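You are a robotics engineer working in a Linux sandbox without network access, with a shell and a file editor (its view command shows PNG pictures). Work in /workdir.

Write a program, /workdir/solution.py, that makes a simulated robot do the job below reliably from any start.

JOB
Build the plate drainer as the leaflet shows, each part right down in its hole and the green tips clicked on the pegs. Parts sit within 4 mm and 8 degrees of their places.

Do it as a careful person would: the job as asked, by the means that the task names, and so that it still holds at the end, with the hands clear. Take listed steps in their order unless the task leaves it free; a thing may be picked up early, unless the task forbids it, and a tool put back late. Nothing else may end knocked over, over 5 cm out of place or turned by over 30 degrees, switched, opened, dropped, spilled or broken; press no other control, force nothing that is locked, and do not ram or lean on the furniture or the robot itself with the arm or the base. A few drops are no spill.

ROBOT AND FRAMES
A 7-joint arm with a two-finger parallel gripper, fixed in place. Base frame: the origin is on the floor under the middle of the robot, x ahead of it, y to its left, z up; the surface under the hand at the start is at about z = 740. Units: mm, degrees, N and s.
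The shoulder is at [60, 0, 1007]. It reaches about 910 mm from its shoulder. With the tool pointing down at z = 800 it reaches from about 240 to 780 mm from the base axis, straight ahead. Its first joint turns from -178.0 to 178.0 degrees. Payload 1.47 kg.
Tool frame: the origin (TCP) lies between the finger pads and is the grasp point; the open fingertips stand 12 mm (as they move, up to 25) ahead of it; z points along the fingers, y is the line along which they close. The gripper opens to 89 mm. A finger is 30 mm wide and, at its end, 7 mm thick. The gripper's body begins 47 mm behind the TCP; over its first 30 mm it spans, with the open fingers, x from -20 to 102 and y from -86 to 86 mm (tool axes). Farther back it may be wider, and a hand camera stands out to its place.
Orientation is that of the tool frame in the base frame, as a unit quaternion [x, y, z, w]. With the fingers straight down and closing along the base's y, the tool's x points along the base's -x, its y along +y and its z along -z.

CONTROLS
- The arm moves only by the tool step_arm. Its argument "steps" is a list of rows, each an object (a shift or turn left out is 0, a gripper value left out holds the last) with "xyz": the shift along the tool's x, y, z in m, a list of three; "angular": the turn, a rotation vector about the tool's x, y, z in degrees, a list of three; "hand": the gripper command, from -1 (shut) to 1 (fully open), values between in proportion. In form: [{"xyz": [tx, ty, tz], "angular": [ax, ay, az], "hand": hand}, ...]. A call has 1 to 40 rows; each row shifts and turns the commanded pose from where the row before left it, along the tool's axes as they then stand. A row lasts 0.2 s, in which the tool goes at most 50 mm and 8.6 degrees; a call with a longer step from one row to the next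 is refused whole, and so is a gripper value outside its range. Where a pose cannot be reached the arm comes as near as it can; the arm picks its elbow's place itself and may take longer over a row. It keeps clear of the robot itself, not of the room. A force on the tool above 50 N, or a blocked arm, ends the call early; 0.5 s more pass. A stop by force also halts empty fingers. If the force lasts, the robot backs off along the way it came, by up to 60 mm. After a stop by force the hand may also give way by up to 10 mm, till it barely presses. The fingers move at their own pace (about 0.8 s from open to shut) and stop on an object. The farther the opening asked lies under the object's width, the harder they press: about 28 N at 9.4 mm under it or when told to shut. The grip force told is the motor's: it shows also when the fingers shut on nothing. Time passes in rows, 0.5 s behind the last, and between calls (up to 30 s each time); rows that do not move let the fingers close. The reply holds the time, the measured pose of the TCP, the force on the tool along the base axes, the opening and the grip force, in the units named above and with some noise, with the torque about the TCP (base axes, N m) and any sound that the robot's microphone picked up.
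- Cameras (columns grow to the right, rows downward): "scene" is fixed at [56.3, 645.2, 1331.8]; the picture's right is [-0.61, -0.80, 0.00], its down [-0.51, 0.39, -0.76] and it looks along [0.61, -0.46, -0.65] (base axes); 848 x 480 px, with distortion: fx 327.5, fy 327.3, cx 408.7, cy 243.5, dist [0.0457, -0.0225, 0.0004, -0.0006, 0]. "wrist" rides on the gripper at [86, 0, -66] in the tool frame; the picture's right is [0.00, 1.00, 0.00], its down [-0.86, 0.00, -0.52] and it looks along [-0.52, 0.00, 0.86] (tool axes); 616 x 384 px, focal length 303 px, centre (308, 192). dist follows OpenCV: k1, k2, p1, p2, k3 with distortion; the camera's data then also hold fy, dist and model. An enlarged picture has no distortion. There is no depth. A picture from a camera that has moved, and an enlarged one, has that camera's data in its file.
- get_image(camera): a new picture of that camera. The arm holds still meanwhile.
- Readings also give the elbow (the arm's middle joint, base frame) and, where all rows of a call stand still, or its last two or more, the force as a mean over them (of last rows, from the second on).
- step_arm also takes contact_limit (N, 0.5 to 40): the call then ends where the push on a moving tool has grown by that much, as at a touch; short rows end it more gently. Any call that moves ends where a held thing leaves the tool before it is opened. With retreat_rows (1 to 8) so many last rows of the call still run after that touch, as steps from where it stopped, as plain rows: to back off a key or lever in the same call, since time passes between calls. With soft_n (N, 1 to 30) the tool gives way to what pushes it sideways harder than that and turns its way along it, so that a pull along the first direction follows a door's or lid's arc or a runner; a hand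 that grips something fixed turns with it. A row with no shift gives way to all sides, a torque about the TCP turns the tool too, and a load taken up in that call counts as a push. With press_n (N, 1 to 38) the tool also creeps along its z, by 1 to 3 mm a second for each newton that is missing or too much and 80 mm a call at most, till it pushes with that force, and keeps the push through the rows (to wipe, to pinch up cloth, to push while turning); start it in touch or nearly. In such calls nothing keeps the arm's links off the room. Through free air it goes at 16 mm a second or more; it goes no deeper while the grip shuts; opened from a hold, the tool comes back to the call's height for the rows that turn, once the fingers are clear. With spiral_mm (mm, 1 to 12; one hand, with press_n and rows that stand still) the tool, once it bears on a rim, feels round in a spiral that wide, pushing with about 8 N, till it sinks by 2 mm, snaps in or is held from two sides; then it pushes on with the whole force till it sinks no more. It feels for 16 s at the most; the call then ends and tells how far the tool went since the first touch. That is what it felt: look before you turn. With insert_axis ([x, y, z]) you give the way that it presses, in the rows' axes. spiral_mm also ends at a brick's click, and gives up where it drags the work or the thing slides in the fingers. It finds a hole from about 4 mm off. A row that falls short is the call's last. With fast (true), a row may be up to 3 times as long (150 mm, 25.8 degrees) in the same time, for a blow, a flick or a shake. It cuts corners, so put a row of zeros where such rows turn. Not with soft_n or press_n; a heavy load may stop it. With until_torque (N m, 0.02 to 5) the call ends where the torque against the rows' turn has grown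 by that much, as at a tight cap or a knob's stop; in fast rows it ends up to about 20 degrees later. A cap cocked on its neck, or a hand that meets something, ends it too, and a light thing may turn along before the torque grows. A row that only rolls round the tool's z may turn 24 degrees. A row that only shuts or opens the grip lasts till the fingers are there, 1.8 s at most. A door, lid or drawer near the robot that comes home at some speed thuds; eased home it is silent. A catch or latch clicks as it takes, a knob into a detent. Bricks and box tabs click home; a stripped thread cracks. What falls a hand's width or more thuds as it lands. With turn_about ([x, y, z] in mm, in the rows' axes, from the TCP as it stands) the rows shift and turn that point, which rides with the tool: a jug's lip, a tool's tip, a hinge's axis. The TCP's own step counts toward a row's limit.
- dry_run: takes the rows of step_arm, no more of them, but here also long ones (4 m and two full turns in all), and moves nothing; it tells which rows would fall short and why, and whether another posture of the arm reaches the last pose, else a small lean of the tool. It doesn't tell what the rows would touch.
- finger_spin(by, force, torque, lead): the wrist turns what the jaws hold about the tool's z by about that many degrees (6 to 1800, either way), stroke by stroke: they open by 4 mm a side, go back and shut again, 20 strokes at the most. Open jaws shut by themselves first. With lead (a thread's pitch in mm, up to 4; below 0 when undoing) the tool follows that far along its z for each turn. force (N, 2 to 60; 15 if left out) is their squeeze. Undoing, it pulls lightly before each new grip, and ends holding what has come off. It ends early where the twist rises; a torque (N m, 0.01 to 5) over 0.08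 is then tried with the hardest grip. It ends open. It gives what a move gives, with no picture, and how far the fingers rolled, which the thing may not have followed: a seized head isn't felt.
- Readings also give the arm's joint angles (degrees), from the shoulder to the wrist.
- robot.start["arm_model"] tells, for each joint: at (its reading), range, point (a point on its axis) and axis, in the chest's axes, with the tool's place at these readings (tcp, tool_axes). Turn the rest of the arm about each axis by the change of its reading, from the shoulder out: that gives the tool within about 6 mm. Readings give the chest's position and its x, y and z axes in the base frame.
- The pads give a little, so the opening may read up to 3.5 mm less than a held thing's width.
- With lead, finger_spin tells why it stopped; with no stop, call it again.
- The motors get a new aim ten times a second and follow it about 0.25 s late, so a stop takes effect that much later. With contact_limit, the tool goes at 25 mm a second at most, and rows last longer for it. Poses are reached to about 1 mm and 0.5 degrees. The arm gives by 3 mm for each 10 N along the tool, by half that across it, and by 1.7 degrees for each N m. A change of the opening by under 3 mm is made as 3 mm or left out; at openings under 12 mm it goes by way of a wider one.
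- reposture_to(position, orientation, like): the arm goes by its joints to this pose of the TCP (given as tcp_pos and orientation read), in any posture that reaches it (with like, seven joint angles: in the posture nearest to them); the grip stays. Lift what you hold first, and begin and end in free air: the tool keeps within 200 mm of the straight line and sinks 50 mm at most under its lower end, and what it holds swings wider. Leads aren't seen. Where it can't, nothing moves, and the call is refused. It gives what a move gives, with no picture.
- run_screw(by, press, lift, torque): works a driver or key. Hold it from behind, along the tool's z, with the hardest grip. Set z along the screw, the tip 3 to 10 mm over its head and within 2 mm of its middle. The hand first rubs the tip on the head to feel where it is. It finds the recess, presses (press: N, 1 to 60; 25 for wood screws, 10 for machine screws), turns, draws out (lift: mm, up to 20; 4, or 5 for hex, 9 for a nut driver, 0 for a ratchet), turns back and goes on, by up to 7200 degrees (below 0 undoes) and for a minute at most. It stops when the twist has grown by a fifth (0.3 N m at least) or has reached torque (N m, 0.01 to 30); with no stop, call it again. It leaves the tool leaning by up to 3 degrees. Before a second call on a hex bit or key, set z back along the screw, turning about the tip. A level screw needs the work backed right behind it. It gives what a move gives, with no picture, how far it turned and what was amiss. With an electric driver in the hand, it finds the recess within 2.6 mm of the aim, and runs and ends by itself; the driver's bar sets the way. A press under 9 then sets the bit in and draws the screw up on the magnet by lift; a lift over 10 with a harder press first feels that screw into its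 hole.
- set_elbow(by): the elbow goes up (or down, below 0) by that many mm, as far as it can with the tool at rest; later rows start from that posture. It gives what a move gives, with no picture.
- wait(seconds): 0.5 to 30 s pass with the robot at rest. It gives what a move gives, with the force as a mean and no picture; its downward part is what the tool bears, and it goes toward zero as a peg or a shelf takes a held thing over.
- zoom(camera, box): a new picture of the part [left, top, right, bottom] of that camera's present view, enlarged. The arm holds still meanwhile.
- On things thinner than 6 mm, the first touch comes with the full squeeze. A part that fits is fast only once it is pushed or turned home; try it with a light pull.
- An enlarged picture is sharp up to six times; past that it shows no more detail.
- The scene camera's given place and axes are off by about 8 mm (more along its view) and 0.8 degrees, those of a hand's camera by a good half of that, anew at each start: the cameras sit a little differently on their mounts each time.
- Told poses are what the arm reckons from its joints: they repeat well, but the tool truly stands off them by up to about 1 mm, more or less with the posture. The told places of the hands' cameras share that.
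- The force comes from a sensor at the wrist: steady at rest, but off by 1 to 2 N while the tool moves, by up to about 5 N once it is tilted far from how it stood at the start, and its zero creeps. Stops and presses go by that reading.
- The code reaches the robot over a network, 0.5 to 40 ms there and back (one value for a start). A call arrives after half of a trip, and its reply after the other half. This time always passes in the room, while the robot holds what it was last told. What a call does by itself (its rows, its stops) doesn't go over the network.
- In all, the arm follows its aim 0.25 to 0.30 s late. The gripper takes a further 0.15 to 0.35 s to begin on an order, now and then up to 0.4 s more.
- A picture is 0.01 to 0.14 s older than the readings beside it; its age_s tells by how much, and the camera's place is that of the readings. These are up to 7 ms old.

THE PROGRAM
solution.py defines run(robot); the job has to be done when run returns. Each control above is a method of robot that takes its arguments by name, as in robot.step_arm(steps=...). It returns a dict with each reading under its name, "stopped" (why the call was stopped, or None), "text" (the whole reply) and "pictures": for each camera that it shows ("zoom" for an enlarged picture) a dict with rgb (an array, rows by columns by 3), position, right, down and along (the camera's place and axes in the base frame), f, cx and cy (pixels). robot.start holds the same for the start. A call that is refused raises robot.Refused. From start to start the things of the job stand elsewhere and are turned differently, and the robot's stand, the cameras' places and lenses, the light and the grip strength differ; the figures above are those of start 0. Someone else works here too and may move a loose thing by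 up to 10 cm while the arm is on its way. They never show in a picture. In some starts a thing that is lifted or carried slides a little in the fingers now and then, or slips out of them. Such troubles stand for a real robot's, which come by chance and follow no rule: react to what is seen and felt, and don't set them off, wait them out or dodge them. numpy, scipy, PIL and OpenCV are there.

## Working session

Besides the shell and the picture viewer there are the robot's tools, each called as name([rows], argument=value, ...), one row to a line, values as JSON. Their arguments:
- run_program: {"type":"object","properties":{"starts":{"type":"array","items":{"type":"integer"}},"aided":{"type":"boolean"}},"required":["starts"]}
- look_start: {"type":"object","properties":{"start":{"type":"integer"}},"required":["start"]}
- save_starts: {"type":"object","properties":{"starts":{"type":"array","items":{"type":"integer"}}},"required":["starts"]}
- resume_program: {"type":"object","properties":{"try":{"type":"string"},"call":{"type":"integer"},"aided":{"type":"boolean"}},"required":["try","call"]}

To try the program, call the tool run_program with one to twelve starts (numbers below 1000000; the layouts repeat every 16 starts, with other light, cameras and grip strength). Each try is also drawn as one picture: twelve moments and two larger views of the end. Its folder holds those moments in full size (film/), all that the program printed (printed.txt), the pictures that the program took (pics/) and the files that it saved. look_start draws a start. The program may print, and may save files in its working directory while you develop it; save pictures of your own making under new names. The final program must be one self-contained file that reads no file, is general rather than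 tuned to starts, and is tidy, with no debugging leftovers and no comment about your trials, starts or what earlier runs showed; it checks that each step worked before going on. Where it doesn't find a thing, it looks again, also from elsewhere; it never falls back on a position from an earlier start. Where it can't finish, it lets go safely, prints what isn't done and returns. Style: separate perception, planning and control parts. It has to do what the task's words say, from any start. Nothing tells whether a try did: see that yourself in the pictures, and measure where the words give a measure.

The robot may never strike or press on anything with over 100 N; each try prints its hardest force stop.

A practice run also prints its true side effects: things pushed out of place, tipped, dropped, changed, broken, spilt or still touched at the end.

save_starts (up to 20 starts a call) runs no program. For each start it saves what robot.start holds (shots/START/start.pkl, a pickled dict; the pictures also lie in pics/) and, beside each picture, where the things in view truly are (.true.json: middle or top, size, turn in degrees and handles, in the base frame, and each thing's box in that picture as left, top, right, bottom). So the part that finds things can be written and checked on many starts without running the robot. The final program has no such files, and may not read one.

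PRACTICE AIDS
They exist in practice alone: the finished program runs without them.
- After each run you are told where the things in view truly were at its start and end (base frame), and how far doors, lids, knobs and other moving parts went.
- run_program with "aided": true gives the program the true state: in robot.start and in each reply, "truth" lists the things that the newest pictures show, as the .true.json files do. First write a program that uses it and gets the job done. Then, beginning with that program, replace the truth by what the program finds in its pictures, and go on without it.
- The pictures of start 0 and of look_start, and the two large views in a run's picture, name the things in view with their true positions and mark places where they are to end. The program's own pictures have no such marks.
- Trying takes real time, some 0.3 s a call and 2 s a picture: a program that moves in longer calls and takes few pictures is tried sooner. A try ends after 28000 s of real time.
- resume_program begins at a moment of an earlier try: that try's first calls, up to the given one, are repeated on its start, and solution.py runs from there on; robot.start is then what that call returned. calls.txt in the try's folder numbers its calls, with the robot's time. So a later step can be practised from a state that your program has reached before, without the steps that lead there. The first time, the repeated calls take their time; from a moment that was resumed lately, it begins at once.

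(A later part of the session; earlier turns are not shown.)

View /workdir/tmp/ends.png

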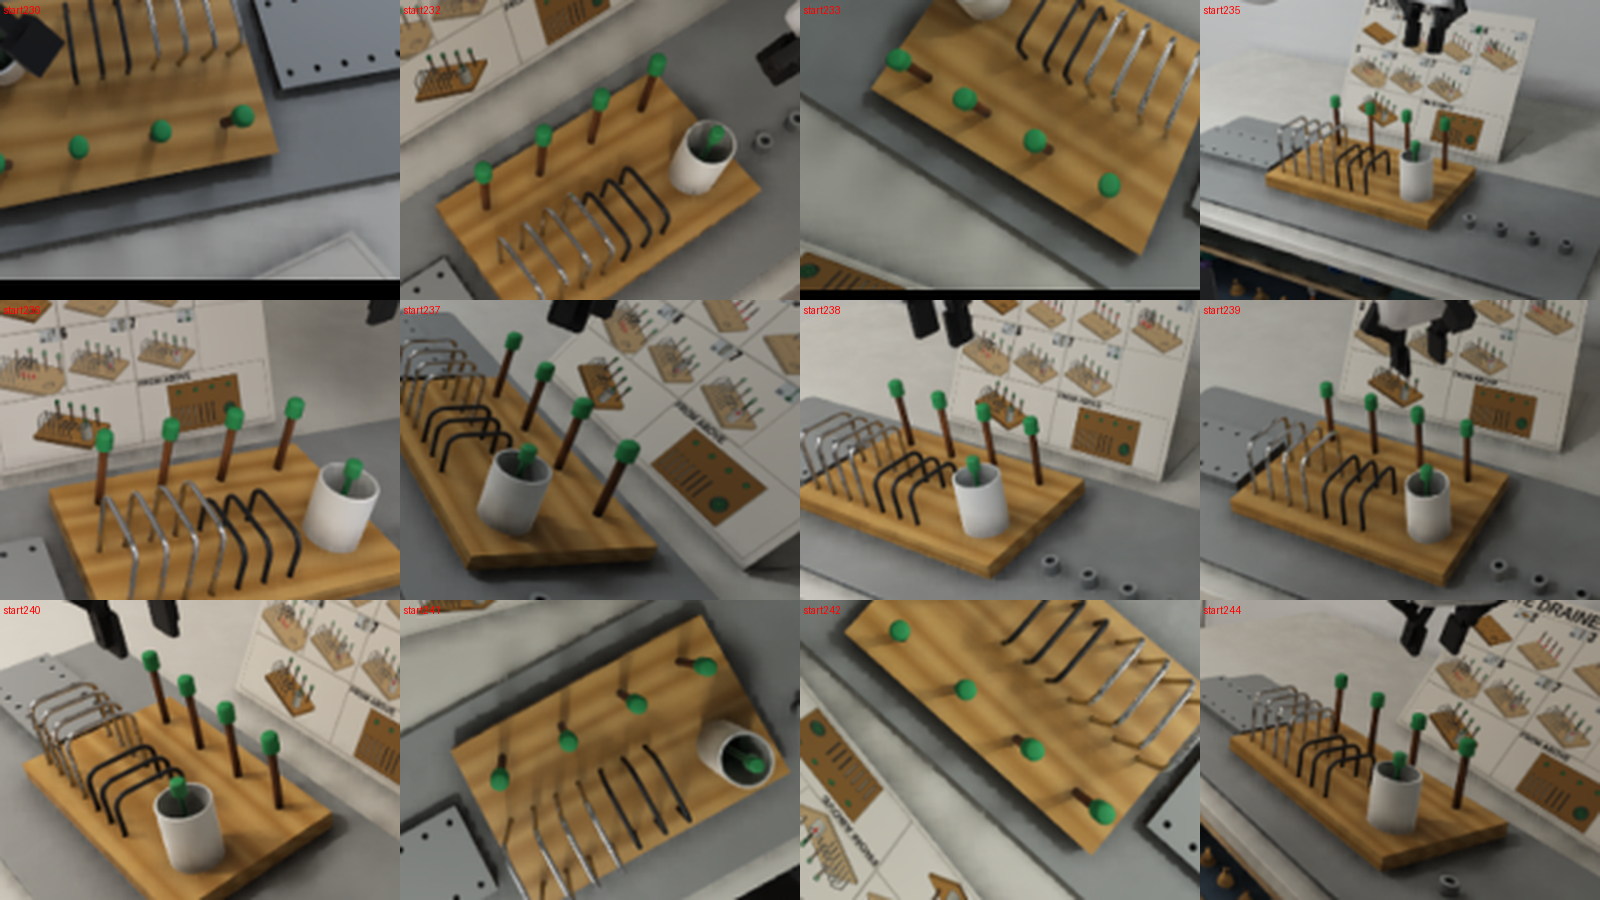

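```bash
cd /workdir && wc -l src/*.py && cat src/70_build.py
```

```text
   211 src/10_geometry.py
   267 src/20_kit.py
   611 src/30_perception.py
   473 src/40_planning.py
   187 src/50_control.py
   238 src/60_job.py
   423 src/70_build.py
  2410 total
class Builder(Surveyor):
    """Fetches the parts and puts them in their seats."""

    def __init__(self, robot):
        super().__init__(robot)
        self.to_do, self.tried_picks = leaflet_steps(), []

    def mouth_of(self, seat):
        """The frame of a seat's mouth, upright."""
        host = seat.host.part.pose if seat.host else self.room.board
        return shift(place(host, seat.mouth)) @ turn(Z, heading(self.room.board[:3, 0]))

    def home_of(self, seat):
        return self.mouth_of(seat) @ shift(-seat.depth * Z)

    # ---- taking and leaving

    def choose(self, seat):
        """A loose part for the seat, and how to take it: a stray, as it may be in the way; else the nearest,
        unless another is much easier."""
        if self.missing(seat.kind):
            self.hunt(seat.kind, origin(self.arm.aim))
        loose = [part for part in self.room.parts if part.kind is seat.kind and part.seat is None]
        loose.sort(key=lambda part: (not part.stray, not part.upright, length(part.middle - origin(self.room.board))))
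        best = None, Plan()
        for part in loose:
            if not (part.upright or part.seen_closely or self.inspect(part) > GOOD_FIT):
                raise Lost(part)
            plan = Planner(self.room, part, self.tried_picks).plan(self.home_of(seat), seat.depth + LOOK_GAP)
            best = (part, plan) if plan.cost < best[1].cost else best
            if plan.cost < (LAST_RESORT if part.stray else EASY):
                break
        if not loose:
            raise Trouble(f"no {seat.kind.name} could be found")
        if best[0] is None:
            if loose[0].stray and not loose[0].in_holder:
                self.draw_nearer(loose[0])
            raise Lost(loose[0])
        return best

    def draw_nearer(self, part):
        """Draws a part that can't be gripped where it lies toward the arm, under the fingertips."""
        arm, drag = self.arm, Planner(self.room, part).drag()
        if drag is None:
            return
        tool, way = drag
        arm.grip(0.0)
        if self.try_travel(shift(LOOK_GAP * Z) @ tool):
            arm.tare()
            arm.move(shift(5 * Z) @ tool, contact_limit=TOUCH)
            arm.press(DRAG, 16.0)
            arm.move(shift(way) @ arm.aim, 5.0, **arm.bearing_down(DRAG))
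            arm.move(shift(40 * Z) @ arm.aim, 10.0)
            part.pose = shift(way) @ part.pose

    def close_in(self, tool, part, grasp):
        """Brings the open fingers round a part; False if they meet something on the way."""
        arm = self.arm
        if not arm.move(tool @ shift(-40 * Z), contact_limit=TOUCH):
            return False
        arm.tare()
        if grasp.width > 12 or part.upright:
            return arm.move(tool, 10.0, contact_limit=TOUCH)
        # A thin part that lies is only gripped well with the fingertips right down on its support, or well past it.
        if not arm.move(shift(3 * Z) @ tool, 10.0, contact_limit=TOUCH):
            return False
        arm.press(2.0, 7.0)
        return True

    def take(self, part, plan):
        """Grips a part; False if the hand can't get there, or a last look shows that it lacks room or reach."""
        arm, grasp = self.arm, plan.grasp
        in_part = inverse(part.pose) @ plan.tool
        self.straighten(40)
        arm.grip(grasp.opening)
        self.tried_picks.append(plan.tool)
        if not self.try_travel(plan.tool @ shift(-STAND_OFF * Z)):
            return False
        self.confirm(part)
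        tool = part.pose @ in_part
        way_in = shift(2 * Z) @ tool @ shift(np.outer((0, -20, -40), Z))
        if self.room.hand_clearance(way_in, grasp.opening, part).min() < 0:
            return False
        if np.isinf(self.kinematics.solve(shift(np.outer((0, 30), Z)) @ tool)[1]).any():
            self.tried_picks.pop()
            return False
        if not (self.close_in(tool, part, grasp) and -4 < arm.grip(0.0) - grasp.width < 3.2):
            arm.grip(grasp.opening)
            arm.move(tool @ shift(-STAND_OFF * Z))
            raise Lost(part)
        # The fingers draw the part to their middle; across them it stays where it was.
        self.in_tool = shift(origin(inverse(arm.pose) @ tool) * (1, 0, 1)) @ inverse(in_part)
        self.held, self.grasp = part, grasp
        return True

    def lift_out(self):
        tool = self.arm.aim
        self.carry(shift(self.room.way_out(tool, self.grasp.width, self.held, self.in_tool)) @ tool, 10.0)

    def let_go(self):
        arm = self.arm
        self.held.pose, self.held.seen_closely, self.held = self.held_pose, False, None
        arm.grip(self.grasp.opening)
        arm.move(arm.aim @ shift(-STAND_OFF * Z), 20.0)

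    def best_spin(self, pose, lift):
        """The turn of the held part about its own axis that suits that pose best, or None if none does."""
        grasp = Grasp(inverse(self.in_tool), self.grasp.width, self.grasp.opening)
        plan = Planner(self.room, self.held).hold(pose, grasp, lift, least=-3.0)
        return inverse(pose) @ plan.tool @ self.in_tool if np.isfinite(plan.cost) else None

    def note_touch(self, depth):
        """The held part rests on something, and so not that deep in it, as was thought."""
        self.in_tool = inverse(self.arm.pose) @ shift(depth * Z) @ self.held_pose

    def put_down(self, pose):
        spin = self.best_spin(pose, 40.0)
        pose = pose if spin is None else pose @ spin
        self.travel(shift(LOOK_GAP * Z) @ pose @ inverse(self.in_tool))
        self.arm.tare()
        self.look_in_hand([self.camera.look_at(self.held_points(), 10.0)])
        self.carry(shift(6 * Z) @ pose @ inverse(self.in_tool), contact_limit=TOUCH)
        self.arm.press(2.5, 20.0)
        self.check_hold()
        if self.held.kind.round:
            self.note_touch(pose[2, 3] - self.held_pose[2, 3])
        self.let_go()

    def set_aside(self):
        """Lowers the held part on a free spot as it hangs, and returns it."""
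        part = self.held
        for pose in Planner(self.room, part).asides(self.held_pose):
            if self.best_spin(pose, 40.0) is not None:
                self.put_down(pose)
                return part
        raise Trouble(f"there is no room to put the {part.kind.name} down")

    # ---- seating

    def held_points(self):
        return place(self.held_pose, self.held.kind.balls[:, :3])

    def look_in_hand(self, views, doubt=1.0):
        """Finds how the held part lies in the fingers."""
        tool, pose = self.arm.pose, self.held_pose
        rod, across = pose[:3, :3] @ self.grasp.rod, tool[:3, 1]
        pads = pose_from([rod, across, np.cross(rod, across)], place(pose, self.grasp.point))
        squeeze = max(0.0, 1 - (self.arm.opening + 0.5) / self.grasp.width) if self.held.kind is TIP else 0.0
        fit = fit_in_hand(self.held.kind, views, pose, pads, doubt, squeeze)
        if fit.quality < GOOD_FIT + 0.05:
            fit = fit_in_hand(self.held.kind, views + [self.camera.look()], pose, pads, doubt, squeeze)
        self.in_tool = inverse(tool) @ fit.pose
        return fit

    def fit_seated(self, seat, views, rise):
        """Fits the part in a seat, which may stand proud by up to rise."""
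        home = self.home_of(seat)
        pivot = shift(origin(seat.host.part.pose) - origin(home)) @ home if seat.host else home
        return fit_in_seat(seat.kind, views, home, pivot, None if seat.kind is TIP else self.mouth_of(seat)[2, 3], rise)

    def fit_bearer(self, seat, views):
        """Fits what a seat is on: the board or another part."""
        if seat.host:
            return self.fit_seated(seat.host, views, PROUD if len(views) > 1 else 0)
        return refine(BOARD, views, self.room.board, (2, 2, 0.7, 0.01, 0.01, 0.1), self.mouth_of(seat))

    def look_at_mouth(self, seat, views):
        fit = self.fit_bearer(seat, views)
        if fit.quality < CLEAR_FIT and self.track_board([self.camera.look()]):
            fit = self.fit_bearer(seat, views)
        if fit.quality < POOR_FIT:
            return self.mouth_of(seat)
        if seat.host:
            seat.host.part.pose = fit.pose
        return shift(place(fit.pose, seat.mouth)) @ turn(Z, heading(fit.pose[:3, 0]))

    def look_from_beside(self, tool, seat):
        """Where the camera would look at a part's mouth too flatly to tell its distance: a picture of it
        from a little to one side."""
        mouth = origin(self.mouth_of(seat))
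        if seat.host and angle_between(origin(tool @ CAMERA_IN_TOOL) - mouth, Z) > 55:
            for beside in shift(15 * Z) @ tool @ shift(np.outer((40, -40), Y)):
                if self.room.clearance(beside[None], self.grasp.width, self.held, self.in_tool)[0] > 8:
                    if self.try_travel(beside):
                        return [self.camera.look_at(mouth[None], 35.0)]
        return []

    def line_up(self, seat, mouth, doubt):
        """Holds the part over the mouth and looks at both, anew if the part has slid far in the fingers.
        Returns the mouth's frame and the part's turn in it."""
        kind = self.held.kind
        for _ in range(3):
            spin = self.best_spin(self.home_of(seat), seat.depth + LOOK_GAP)
            if spin is None:
                raise Lost(self.set_aside())
            tool = mouth @ shift(LOOK_GAP * Z) @ spin @ inverse(self.in_tool)
            side_views = self.look_from_beside(tool, seat)
            if not self.try_travel(tool):
                raise Lost(self.set_aside())
            expected = self.held_pose
            ends = np.vstack([place(mouth, kind.feet), place(expected, kind.feet)])
            views = [self.camera.look_at(np.vstack([ends, self.held_points()]), 14.0)]
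            if kind is PEG:
                views.append(self.camera.look_at(ends, 14.0))
            self.look_in_hand(views, doubt)
            slid = inverse(expected) @ self.held_pose
            if length(origin(slid)) < 8 and length(turn_of(slid)) < 4:
                break
        return self.look_at_mouth(seat, views + side_views), spin

    def sunk(self, mouth):
        """How far the held part is in the mouth."""
        return -place(inverse(mouth) @ self.held_pose, self.held.kind.feet)[:, 2].min()

    def push_home(self, seat, mouth, snaps):
        """Pushes a part that has entered its seat; tells whether it is felt, or a tip heard, to be right down."""
        arm = self.arm

        def is_home():
            return arm.snaps > snaps if seat.kind is TIP else self.sunk(mouth) > seat.depth - PROUD

        if seat.depth - self.sunk(mouth) > 40:
            arm.move(shift((self.sunk(mouth) - seat.depth + 5) * Z) @ arm.aim, 10.0, contact_limit=TOUCH)
        for force in CLICK_PUSHES if seat.kind is TIP else PUSHES:
            arm.press(force, seat.depth - self.sunk(mouth) + 3)
            if is_home():
                break
        arm.ease()
        return is_home()

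    def check_peg(self, seat, mouth):
        """A light push takes a tip right down only if its peg is gone, or was put in the wrong way up after a fall."""
        peg, beyond = seat.host.part, self.sunk(mouth) - seat.depth
        if beyond > 8 or (peg.stray and beyond > -PROUD):
            self.carry(shift((self.sunk(mouth) + LOOK_GAP) * Z) @ self.arm.pose, 10.0)
            self.set_aside()
            raise Lost(peg) if beyond > 8 else UpsideDown(f"{seat.host.name} stands on its head")

    def check_pot(self, seat):
        """Looks from above whether the pot is open for its insert."""
        views = self.look_from_round(origin(self.mouth_of(seat)), 250, 1, 45, Z)
        fit = self.fit_seated(seat.host, views, 0) if views else None
        if fit and fit.quality > POOR_FIT and is_reversed(POT, views, fit.pose):
            raise UpsideDown("the pot stands on its head")

    def look_from_high(self, seat):
        """A part that has been picked up lying may have swung in the fingers: finds out, well above its seat."""
        spin = self.best_spin(self.home_of(seat), seat.depth + LOOK_GAP)
        if spin is not None and self.try_travel(self.mouth_of(seat) @ shift(100 * Z) @ spin @ inverse(self.in_tool)):
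            self.look_in_hand([self.camera.look_at(self.held_points(), 25.0)])

    def insert(self, seat):
        """Brings the held part over its seat and feels its way in; tells whether it was felt to be right down."""
        arm, mouth, doubt, snaps = self.arm, self.mouth_of(seat), 1.0, self.arm.snaps
        # How deep a part has to be to be pushed on, and to be left there. A tip that has caught on its peg
        # would draw the peg out if it were lifted again.
        caught, entered = (1.8, 0.0) if seat.kind is TIP else (3.5, 0.55 * seat.depth)
        for asides in PECKS:
            mouth, spin = self.line_up(seat, mouth, doubt)
            arm.tare()
            for aside in asides:
                for height in (10, 5, 2.5):
                    self.carry(mouth @ shift((*aside, height)) @ spin @ inverse(self.in_tool))
                arm.press(FIRM_FEEL if seat.kind is TIP else FEEL, 8.0)
                self.check_hold()
                if seat.kind is TIP and arm.snaps == snaps:
                    self.check_peg(seat, mouth)
                if self.sunk(mouth) > caught or arm.snaps > snaps:
                    home = self.push_home(seat, mouth, snaps)
                    if arm.snaps > snaps or entered < self.sunk(mouth) < seat.depth + 8:
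                        return home
                if seat.host is None and self.sunk(mouth) < entered:
                    self.note_touch(self.sunk(mouth))
                    doubt = 0.3
                self.carry(shift((10 + max(0.0, self.sunk(mouth))) * Z) @ arm.pose)
        raise Lost(self.set_aside())

    def click_with_fingertips(self, seat):
        """Pushes on a tip that the grip alone did not click; tells whether it is down now."""
        arm, snaps, part = self.arm, self.arm.snaps, seat.part
        on_top = Grasp(shift((TIP.height + 12) * Z) @ DOWN @ shift(-fingertip(0.0) * Z), 0.0, 0.0)
        arm.grip(0.0)
        self.travel(Planner(self.room, part).hold(self.home_of(seat) @ shift(8 * Z), on_top).tool)
        arm.tare()
        arm.press(FEEL, 30.0)
        for force in FINGERTIP_PUSHES:
            arm.press(force, 5.0)
            top = place(arm.pose, fingertip(0.0) * Z)[2] - place(self.home_of(seat), TIP.height * Z)[2]
            if arm.snaps > snaps or top < 0:
                break
        arm.ease()
        arm.move(shift(STAND_OFF * Z) @ arm.aim, 20.0)
        return arm.snaps > snaps or abs(top) < PROUD

    def rise_in_seat(self, seat, views, felt_home):
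        """How far the pictures show a part to stand proud of its seat; inf if they don't show it there.
        If it was felt to be down, it has the benefit of the doubt."""
        down, free = (self.fit_seated(seat, views, rise) for rise in (0, 20))
        fit = down if down.quality + 0.03 * felt_home > free.quality else free
        if fit.quality < FAIR_FIT:
            return np.inf
        seat.part.pose = fit.pose
        return fit.pose[2, 3] - self.home_of(seat)[2, 3]

    def check_seat(self, seat, felt_home):
        """Looks whether a part is down in its seat, or a tip on its peg: from here, and if in doubt from
        two more sides."""
        part = seat.part
        allowed = seat.depth + 3 if part.kind is TIP else PROUD * (1 + felt_home)
        rise = self.rise_in_seat(seat, [self.camera.look_at(part.balls()[:, :3], 15.0)], felt_home)
        if rise > allowed:
            views = self.look_from_round(part.middle, 200 + part.kind.size, 2, part.kind.size + 15)
            rise = self.rise_in_seat(seat, views, felt_home)
        if rise == np.inf:
            raise Lost(part)
        return rise <= allowed

    def stand_upright(self, seat):
        """A tall hoop has play in its holes, and may tip to one side as it is let go. Sets it on its feet
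        again, each time a little more to the other side; tells whether it is still down in its holes."""
        part, home, aside = seat.part, self.home_of(seat), 0.0
        for _ in range(10):
            lean = turn_of(inverse(home) @ part.pose)[0]
            if abs(lean) < SLIGHT_LEAN:
                break
            part.pose = shift((home[2, 3] - part.pose[2, 3]) * Z) @ part.pose
            plan = Planner(self.room, part).carry(part.pose, home)
            with suppress(Lost):
                if plan.grasp:
                    self.take(part, plan)
            if not self.held:
                break
            aside += np.copysign(0.3, lean)
            self.carry(home @ shift((0, aside, 0.5)) @ inverse(self.in_tool), 3.0)
            self.arm.press(PUSHES[0], 3.0)
            self.arm.ease()
            self.let_go()
            if not self.check_seat(seat, True):
                return False
        return True

    def try_seat(self, seat):
        """One go at a seat; tells whether it is filled now."""
        if seat.kind is INSERT:
            self.check_pot(seat)
        part, plan = self.choose(seat)
        if not self.take(part, plan):
            return False
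        self.lift_out()
        if plan.stopover is not None:
            self.put_down(plan.stopover)
            return False
        try:
            if not part.upright:
                self.look_from_high(seat)
            felt_home = self.insert(seat)
            self.let_go()
        except Lost:
            # If it has slipped out right over its seat, it may have dropped in.
            if length((part.middle - origin(self.home_of(seat)))[:2]) > 8:
                raise
            felt_home = False
            self.arm.move(self.arm.aim @ shift(-STAND_OFF * Z), 20.0)
        part.seat, seat.part = seat, part
        if seat.kind is not TIP:
            return self.check_seat(seat, felt_home) and (seat.kind is not TALL_HOOP or self.stand_upright(seat))
        for _ in range(3):
            self.check_seat(seat, felt_home)
            if felt_home or self.click_with_fingertips(seat):
                return True
        raise Trouble(f"{seat.name} does not click")

    def turn_over(self, seat):
        """Takes a part out and puts it in the other way up."""
        part, seat.part = seat.part, None
        part.pose, part.seat, part.seen_closely = part.pose @ part.kind.inverted, None, True
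        self.fill(seat)

    def fill(self, seat):
        self.tried_picks = []
        for _ in range(14):
            lost = None
            try:
                if self.try_seat(seat):
                    return
            except Lost as trouble:
                lost = trouble.part
            except UpsideDown:
                self.turn_over(seat.host)
            if seat.part:
                seat.part.seat, seat.part = None, None
            if lost:
                self.relocate(lost)
                if lost.seat:
                    self.fill(lost.seat)
        raise Trouble(f"{seat.name} could not be put in")

    def build(self):
        self.survey()
        while self.to_do:
            self.fill(self.to_do[0])
            del self.to_do[0]

    def withdraw(self):
        """Sets down what is still held, if need be on whatever is right below it, and lifts the hand clear."""
        arm = self.arm
        if self.held:
            with suppress(Trouble):
                self.set_aside()
        below = shift((self.room.table_level - arm.aim[2, 3]) * Z) @ arm.aim
        if self.held and not arm.move(below, contact_limit=TOUCH):
            self.let_go()
        arm.move(shift(100 * Z) @ arm.aim)


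def run(robot):
    builder = Builder(robot)
    try:
        builder.build()
        print("The plate drainer is built.")
    except Exception as trouble:  # whatever has gone wrong, the hand is to let go and withdraw
        print(f"Stopped: {trouble}. Not done: {', '.join(seat.name for seat in builder.to_do)}.")
    builder.withdraw()
```

```bash
cd /workdir && cat src/20_kit.py; ls runs/060_start241/pics | grep png | tr '\n' ' '; sed -n 1,12p runs/060_start241/calls.txt
```

```text
# =============================================================================
# The kit and the hand: sizes and shapes
# =============================================================================

TABLE_GUESS = 740.0
BOARD_HALF = np.array([105.0, 170.0])
BOARD_THICKNESS = 26.0
# The part of the table round the board in which the hand may work; walls stand beyond.
WORK_LOW, WORK_HIGH = np.array([-260.0, -720.0]), np.array([500.0, 720.0])
MAT_HALF = np.array([165.0, 440.0])
MAT_THICKNESS = 10.0
HOLE_DEPTH, RECESS_RADIUS = 18.5, 29.3
HOOP_HALF, WIRE = 40.0, 6.0
HOLDER_HEIGHT = 16.0
RACK_PITCH, RACK_HALF = 33.0, np.array([57.0, 116.0])
LEAFLET_HALF, LEAFLET_HEIGHT, LEAFLET_SLOPE = 210.0, 297.0, 60.0

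# Seats in the board's frame: origin amid its top, x toward the peg row, y away from the recess.
PEG_SEATS = [(68.0, y) for y in (-120.0, -40.0, 40.0, 120.0)]
HOOP_SEATS = [(-40.0, 145.0 - 30.0 * i) for i in range(7)]
POT_SEAT = (-40.0, -115.0)
HOOP_HOLES = [(x + side * HOOP_HALF, y) for x, y in HOOP_SEATS for side in (-1, 1)]
HOLES = np.array([(x, y, 0.0) for x, y in HOOP_HOLES + PEG_SEATS])

DOWN = turn(X, 180.0)
CAMERA_IN_TOOL = pose_from([(0, 1, 0), (-0.856, 0, -0.517), (-0.517, 0, 0.856)], (86.5, 0, -66.7))
FIELD_OF_VIEW = np.array([0.95, 0.6])  # tangents, across and down the picture
WIDEST = 88.8
PAD_HALF = 15.0


def fingertip(opening):
    """How far the fingertips stand ahead of the TCP; the fingers swing on 55 mm links."""
    return np.sqrt(55.0 ** 2 - (opening / 2 - 8.2) ** 2) - 29.4


def finger_boxes(opening):
    """Pads first, then the bars and links behind them, as (low, high) corners in the tool frame."""
    gap, tip = opening / 2, fingertip(opening)
    boxes = []
    for half, inner, outer, back, front in ((PAD_HALF, gap, gap + 7, 42, 0), (9, gap + 7, gap + 14.5, 40, 11),
                                            (15, gap, gap + 18, 58, 36), (15, gap, gap + 35, 66, 52),
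                                            (12, 0, gap + 55, 105, 62)):
        boxes += [((-half, inner, tip - back), (half, outer, tip - front)),
                  ((-half, -outer, tip - back), (half, -inner, tip - front))]
    return np.array(boxes, float)


BODY_BOXES = np.array([((-27, -58, -100), (27, 58, -47)), ((-40, -58, -170), (40, 58, -100)),
                       ((66, -16, -90), (108, 16, -46)), ((30, -8, -145), (85, 8, -75)),
                       ((-68, -25, -160), (-35, 25, -90)), ((-50, -50, -290), (50, 50, -170))], float)


class Grasp:
    """A way to hold a part: the tool's pose in the part's frame, the width held and the opening
    with which the fingers come and go. The pads bear about a point on a rod of the part. To its
    cost comes that of a poor view when the part is to be seated."""

    def __init__(self, pose, width, opening, cost=0.0, point=NOWHERE, rod=Z, poor_view=0.0):
        self.pose, self.width, self.opening, self.cost = pose, width, opening, cost
        self.point, self.rod, self.poor_view = point, rod, poor_view

    def narrowed(self):
        narrow = copy(self)
        narrow.opening, narrow.cost = self.width + 6, self.cost + 4
        return narrow


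def end_grasps(level, width, opening, sideways=(0,), cost=0.0):
    """Hold something round along z from above, with the fingertips down to level."""
    return [Grasp(shift(level * Z) @ DOWN @ turn(Y, tilt) @ shift((aside, 0, -fingertip(width))), width, opening,
                  cost + abs(tilt) / 30 + abs(aside) / 10, (level + 10) * Z)
            for tilt, aside in lattice((0, -15, 15, -30, 30), sideways)]


def side_grasps(level, width, opening, depth, cost=0.0, tilts=(45, 60, 75, 90, 105, 120, 135, 150)):
    """Hold something round along z about level, the pads' leading corner depth past its axis.
    The tool is tilted from the z axis, with its camera to either side."""
    grasps = []
    for tilt, flip in lattice(tilts, (0, 180)):
        sin, cos = np.sin(np.radians(tilt)), np.cos(np.radians(tilt))
        # The axis crosses the pad from its leading side edge to its end, or to its other side edge.
        start = depth * cos / sin
        end = -np.copysign(min(depth * sin / max(abs(cos), 1e-6), 2 * PAD_HALF / sin - abs(start)), cos)
        corner = np.array([-depth, 0, level - (start + end) / 2])
        pad_end = corner + np.copysign(PAD_HALF, cos) * np.array([cos, 0, -sin])
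        pose = shift(pad_end) @ DOWN @ turn(Y, -tilt) @ turn(Z, flip) @ shift((0, 0, -fingertip(width)))
        grasps.append(Grasp(pose, width, opening, cost + tilt / 30, level * Z))
    return grasps


def hoop_grasps(height, wire):
    """By the bar, best rolled so that the camera sees both feet; else by a leg, best with the camera looking
    down along it. A flat hoop has to be taken with the very ends of the fingers."""
    grasps, bar, shallow = [], (height - wire / 2) * Z, wire / 2 - 0.8
    for roll, cost in ((10, 2.5), (20, 0.0), (32, 0.5), (45, 1.2), (60, 5.0), (90, 7.0), (120, 7.0), (150, 7.0)):
        for side, pitch in lattice((-1, 1), (-30, -15, 0, 15, 30) if roll < 50 else (-25, 0, 25)):
            pose = shift(bar) @ DOWN @ turn(X, side * roll) @ turn(Y, pitch) @ shift((9.0 - fingertip(wire)) * Z)
            grasps.append(Grasp(pose, wire, wire + 12, cost + abs(pitch) / 20, bar, X))
    rods = [(pose_from([Y, Z, X], bar), 0.0, shallow, 6.0)]
    for level, depth, cost in ((height - 30, shallow, 3.0), (height - 35, 8.0, 2.5), (16, 8.0, 5.0)):
        rods += [(shift(side * HOOP_HALF * X) @ turn(Z, 90.0), level, depth, cost) for side in (-1, 1)]
    for rod, level, depth, cost in rods:
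        for grasp in side_grasps(level, wire, wire + 14, depth, cost):
            pose, point = rod @ grasp.pose, place(rod, grasp.point)
            flat_sight = np.clip((angle_between(origin(pose @ CAMERA_IN_TOOL), Z) - 50) / 3, 0, 6)
            grasps.append(Grasp(pose, wire, grasp.opening, grasp.cost, point, axis_z(rod), flat_sight))
    return grasps


def balls_along(corners, radius):
    points = along(corners, radius * 1.5)[0]
    return np.column_stack([points, np.full(len(points), radius)])


def balls_round(radius, height, size):
    points = circle(radius - size, height, int(4 * radius / size))
    return np.column_stack([points, np.full(len(points), size)])


class Bore:
    """The hollow at one end of a part. Within the inner radius it gets darker than at the outer, by over the gloom."""

    def __init__(self, end, inner, outer, gloom):
        self.end, self.inner, self.outer, self.gloom = end, inner, outer, gloom


class Kind:
    """A kind of thing. A part's frame has z up and its origin under the part as it stands.

    Its outline is for seeing it and its balls for keeping clear of it. The marks are heights on
    its axis at which it has its colour; its stances are the ways it can rest on a level top. Its
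    shank holds points along a straight stretch of it, which runs along z. A part of wire also has
    a centre line and a finish. For tight places, each grasp is also there with a narrow opening.
    """

    def __init__(self, name, outline, height=0.0, balls=None, grasps=(), lying=None, colour=None, marks=(),
                 spins=np.arange(0, 360, 15), feet=((0, 0, 0),), shank=(), bore=None, wire=None, finish=None):
        self.name, self.outline, self.height, self.balls = name, outline, height, balls
        self.colour, self.marks, self.bore = colour, np.outer(marks, Z), bore
        self.spins, self.feet = turn(Z, spins), np.array(feet, float)
        self.round, self.shank = len(spins) > 2, np.reshape(shank, (-1, 3))
        self.rough, self.wire, self.finish = outline.thinned(90), wire, finish
        self.middle = np.array([0, 0, height / 2])
        self.size = length(outline.point - self.middle).max()
        self.standing, self.inverted = np.eye(4), shift(height * Z) @ DOWN
        self.lying = None if lying is None else lying @ shift(-self.middle)
        grasps = list(filter(self.fits_hand, grasps))
        for grasp in grasps:
            grasp.poor_view += 0.0 if self.shows_feet(grasp) else 8.0
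        self.grasps = sorted(grasps + [grasp.narrowed() for grasp in grasps], key=lambda grasp: grasp.cost)

    def shows_feet(self, grasp):
        local = place(inverse(grasp.pose @ CAMERA_IN_TOOL), self.feet)
        return (abs(local[:, :2]) < FIELD_OF_VIEW * local[:, 2:]).all()

    def fits_hand(self, grasp):
        centres = place(inverse(grasp.pose), self.balls[:, :3])
        return all((box_distance(centres, low, high) > self.balls[:, 3] + margin).all()
                   for boxes, margin in ((BODY_BOXES, 4.0), (finger_boxes(grasp.width), -0.8))
                   for low, high in boxes)


def make_peg(radius=5.0, height=115.0):
    outline = (Outline.rod([(0, 0, 3), (0, 0, height - 3)], radius, 3.0)
               + Outline.rim(radius - 0.3, height, Z, 24, 2.0) + Outline.rim(radius - 0.3, 0, -Z, 24, 2.0))
    grasps = end_grasps(height - 28, 2 * radius, 28.0)
    for level, cost in ((height - 25, 0.0), (height / 2, 3.0), (height - 9, 5.0)):
        grasps += side_grasps(level, 2 * radius, 28.0, radius - 1.0, cost)
    return Kind("peg", outline, height, balls_along([(0, 0, 1), (0, 0, height - 1)], radius), grasps,
                shift((0, 0, radius)) @ turn(Y, 90.0), "brown", (35, 70, 105),
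                shank=lattice([0], [0], span(15, height / 2, 5)))


def make_tip(radius=9.5, height=21.8, rounding=5.5):
    outline = (Outline.rod([(0, 0, 1), (0, 0, height - rounding)], radius, 1.5)
               + Outline.rim(radius, height, Z, 32, rounding) + Outline.rim(radius, 0, -Z, 32, 1.0))
    balls = np.vstack([[(0, 0, height - radius, radius)], balls_round(radius, 2.5, 2.5)])
    grasps = side_grasps(9.0, 2 * radius, 36.0, radius - 2.0)
    for level, cost in ((5.0, 0.0), (11.5, 3.0)):
        grasps += end_grasps(level, 2 * radius, 36.0, (0, -7, 7, -11, 11), cost)
    for level in (-5.0, 2.0, 16.0, 22.0):
        grasps += side_grasps(level, 2 * radius, 36.0, radius - 2.0, 4.0, tilts=[90])
    return Kind("tip", outline, height, balls, grasps, shift((0, 0, radius)) @ turn(Y, 90.0), "green", (6, 15),
                bore=Bore(0.0, 2.0, 7.5, 0.4))


def make_hoop(name, height, finish, radius=WIRE / 2, bend=16.5, taper=4.0):
    quarter = np.radians(np.linspace(0, 90, 7))
    corner = np.column_stack([HOOP_HALF - bend + bend * np.cos(quarter), 0 * quarter,
                              height - radius - bend + bend * np.sin(quarter)])
    half = np.vstack([[(HOOP_HALF, 0, taper - 1)], corner])
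    wire = np.vstack([half, half[::-1] * (-1, 1, 1)])
    outline, feet = Outline.rod(wire, radius, 3.0), [(-HOOP_HALF, 0, 0), (HOOP_HALF, 0, 0)]
    point = Outline.rim(radius, taper, -Z, 16, bend=(0, 21)) + Outline.rim(radius / 2, 0, -Z, 12, bend=(21, 90))
    for foot in feet:
        outline += point.moved(shift(foot))
    return Kind(name, outline, height, balls_along(wire, radius), hoop_grasps(height, 2 * radius),
                shift((0, 0, radius)) @ turn(X, 90.0), spins=(0, 180), feet=feet,
                shank=lattice([HOOP_HALF], [0], span(10, height - 28, 6)), wire=Outline.of(*along(wire, 4.0)),
                finish=finish)


def make_pot(radius=29.0, height=95.0, wall=3.0):
    outline = (Outline.rod([(0, 0, 3), (0, 0, height)], radius, 4.0) + Outline.rim(radius, 0, -Z, 40, 2.5)
               + Outline.rim(radius, height, Z, 40) + Outline.ring(radius - wall, height, Z, 32))
    balls = [balls_round(radius, level, 3.0) for level in (3.0, height - 3)]
    balls += [balls_round(radius, level, 5.0) for level in span(14, height - 14, 12)]
    grasps = (end_grasps(height - 32, 2 * radius, 82.0) + side_grasps(height - 25, 2 * radius, 82.0, 14.0)
              + side_grasps(28.0, 2 * radius, 82.0, 14.0, cost=2.0))
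    return Kind("pot", outline, height, np.vstack(balls), grasps, shift((0, 0, radius)) @ turn(Y, 90.0),
                bore=Bore(height, radius - wall - 5, radius - wall / 2, 0.22))


def make_insert(radius=24.5, height=118.0, stem=3.5, knob=8.0, neck=98.0, disc=3.0):
    outline = (Outline.rim(radius, 0, -Z, 40) + Outline.rim(radius, disc, Z, 40)
               + Outline.rod([(0, 0, 25), (0, 0, neck - 5)], stem, 4.0) + Outline.rim(knob, neck, -Z, 20, 2.0)
               + Outline.rod([(0, 0, neck + 2), (0, 0, height - 3)], knob, 3.0)
               + Outline.rim(knob, height, Z, 20, 3.0))
    balls = np.vstack([balls_round(radius, 3.0, 3.0), balls_along([(0, 0, 3), (0, 0, neck)], stem),
                       [(0, 0, neck + knob, knob), (0, 0, height - knob, knob)]])
    grasps = side_grasps(height - 10, 2 * knob, 40.0, knob - 2.0) + side_grasps(50.0, 2 * stem, 32.0, 9.0, cost=2.0)
    # From the side, the fingers would hide the pot's mouth and come very near its rim.
    for grasp in grasps:
        grasp.poor_view = 14.0
    grasps += end_grasps(neck + 2, 2 * knob, 40.0)
    droop = np.degrees(np.arcsin((radius - knob) / (height - 5)))
    return Kind("insert", outline, height, balls, grasps,
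                shift((0, 0, (radius + knob) / 2 - 0.3)) @ turn(Y, 90.0 + droop), "green", (2, height - 10),
                shank=lattice([0], [0], span(20, neck - 10, 6)))


def make_board():
    outline = Outline.rectangle(-BOARD_HALF, BOARD_HALF, 12.0) + Outline.ring(RECESS_RADIUS, 0, Z, 24, POT_SEAT)
    for centres, radius in ((HOOP_HOLES, 3.6), (PEG_SEATS, 5.4)):
        for centre in centres:
            outline += Outline.ring(radius, 0, Z, 10, centre)
    return Kind("board", outline)


PEG, TIP, POT, INSERT = make_peg(), make_tip(), make_pot(), make_insert()
TALL_HOOP, LOW_HOOP = make_hoop("tall hoop", 108.0, "shiny"), make_hoop("low hoop", 76.0, "black")
KIT = {PEG: 4, INSERT: 1, POT: 1, TIP: 4, TALL_HOOP: 4, LOW_HOOP: 3}
HELD_UPRIGHT = (PEG, TALL_HOOP, LOW_HOOP)
BOARD = make_board()
MAT = Kind("mat", Outline.rectangle(-MAT_HALF, MAT_HALF, 20.0))
LEAFLET = Kind("leaflet", Outline.rectangle((-LEAFLET_HALF, 0), (LEAFLET_HALF, LEAFLET_HEIGHT), 15.0))


class Seat:
    """A place for a part. Its mouth lies on the board or on the part in the host seat, and the
    part goes in by depth."""

    def __init__(self, name, kind, mouth, depth=HOLE_DEPTH, host=None):
        self.name, self.kind, self.mouth, self.depth, self.host = name, kind, mouth, depth, host
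        self.part = None


def leaflet_steps():
    """The seats, in the leaflet's order."""
    pegs = [Seat(f"peg {i + 1}", PEG, (*spot, 0)) for i, spot in enumerate(PEG_SEATS[::-1])]
    tips = [Seat(f"tip {i + 1}", TIP, (0, 0, PEG.height), 12.5, peg) for i, peg in enumerate(pegs)]
    hoops = [Seat(f"hoop {i + 1}", TALL_HOOP if i < 4 else LOW_HOOP, (*spot, 0)) for i, spot in enumerate(HOOP_SEATS)]
    pot = Seat("pot", POT, (*POT_SEAT, 0))
    return pegs + tips + hoops + [pot, Seat("insert", INSERT, (0, 0, POT.height), 89.0, pot)]


000_scene.png 000_wrist.png 003_wrist.png 006_wrist.png 008_wrist.png 011_wrist.png 013_wrist.png 016_wrist.png 018_wrist.png 021_wrist.png 024_wrist.png 026_wrist.png 029_wrist.png 034_zoom.png 044_zoom.png 045_zoom.png 056_zoom.png 060_zoom.png 070_zoom.png 071_zoom.png 082_zoom.png 085_zoom.png 092_zoom.png 093_zoom.png 104_zoom.png 107_zoom.png 114_zoom.png 115_zoom.png 126_zoom.png 129_zoom.png 136_zoom.png 147_zoom.png 151_zoom.png 158_zoom.png 170_zoom.png 173_zoom.png 181_zoom.png 192_zoom.png 196_zoom.png 202_zoom.png 213_zoom.png 217_zoom.png 225_zoom.png 235_zoom.png 238_zoom.png 248_zoom.png 251_zoom.png 260_zoom.png 264_zoom.png 273_zoom.png 276_zoom.png 286_zoom.png 289_zoom.png 299_zoom.png 302_zoom.png 311_zoom.png 314_zoom.png 324_zoom.png 327_zoom.png 337_zoom.png 340_zoom.png 349_zoom.png 352_zoom.png 362_zoom.png 365_zoom.png 374_zoom.png 386_zoom.png 389_zoom.png 398_zoom.png 409_zoom.png 413_zoom.png 416_zoom.png 424_zoom.png 435_zoom.png 438_zoom.png 447_zoom.png 450_zoom.png 459_zoom.png 460_wrist.png 471_zoom.png 477_zoom.png 485_zoom.png 494_zoom.png 499_zoom.png 507_zoom.png 517_zoom.png 520_zoom.png 526_zoom.png 527_wrist.png 537_zoom.png 540_zoom.png 543_zoom.png 550_zoom.png 551_wrist.png 561_zoom.png 1 1.8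 s step_arm
2 3.6 s step_arm
3 3.6 s get_image
4 6.2 s step_arm
5 6.2 s get_image
6 10.0 s step_arm
7 10.0 s get_image
8 12.7 s step_arm
9 12.7 s get_image
10 14.8 s step_arm
11 14.8 s get_image
12 19.7 s step_arm
```

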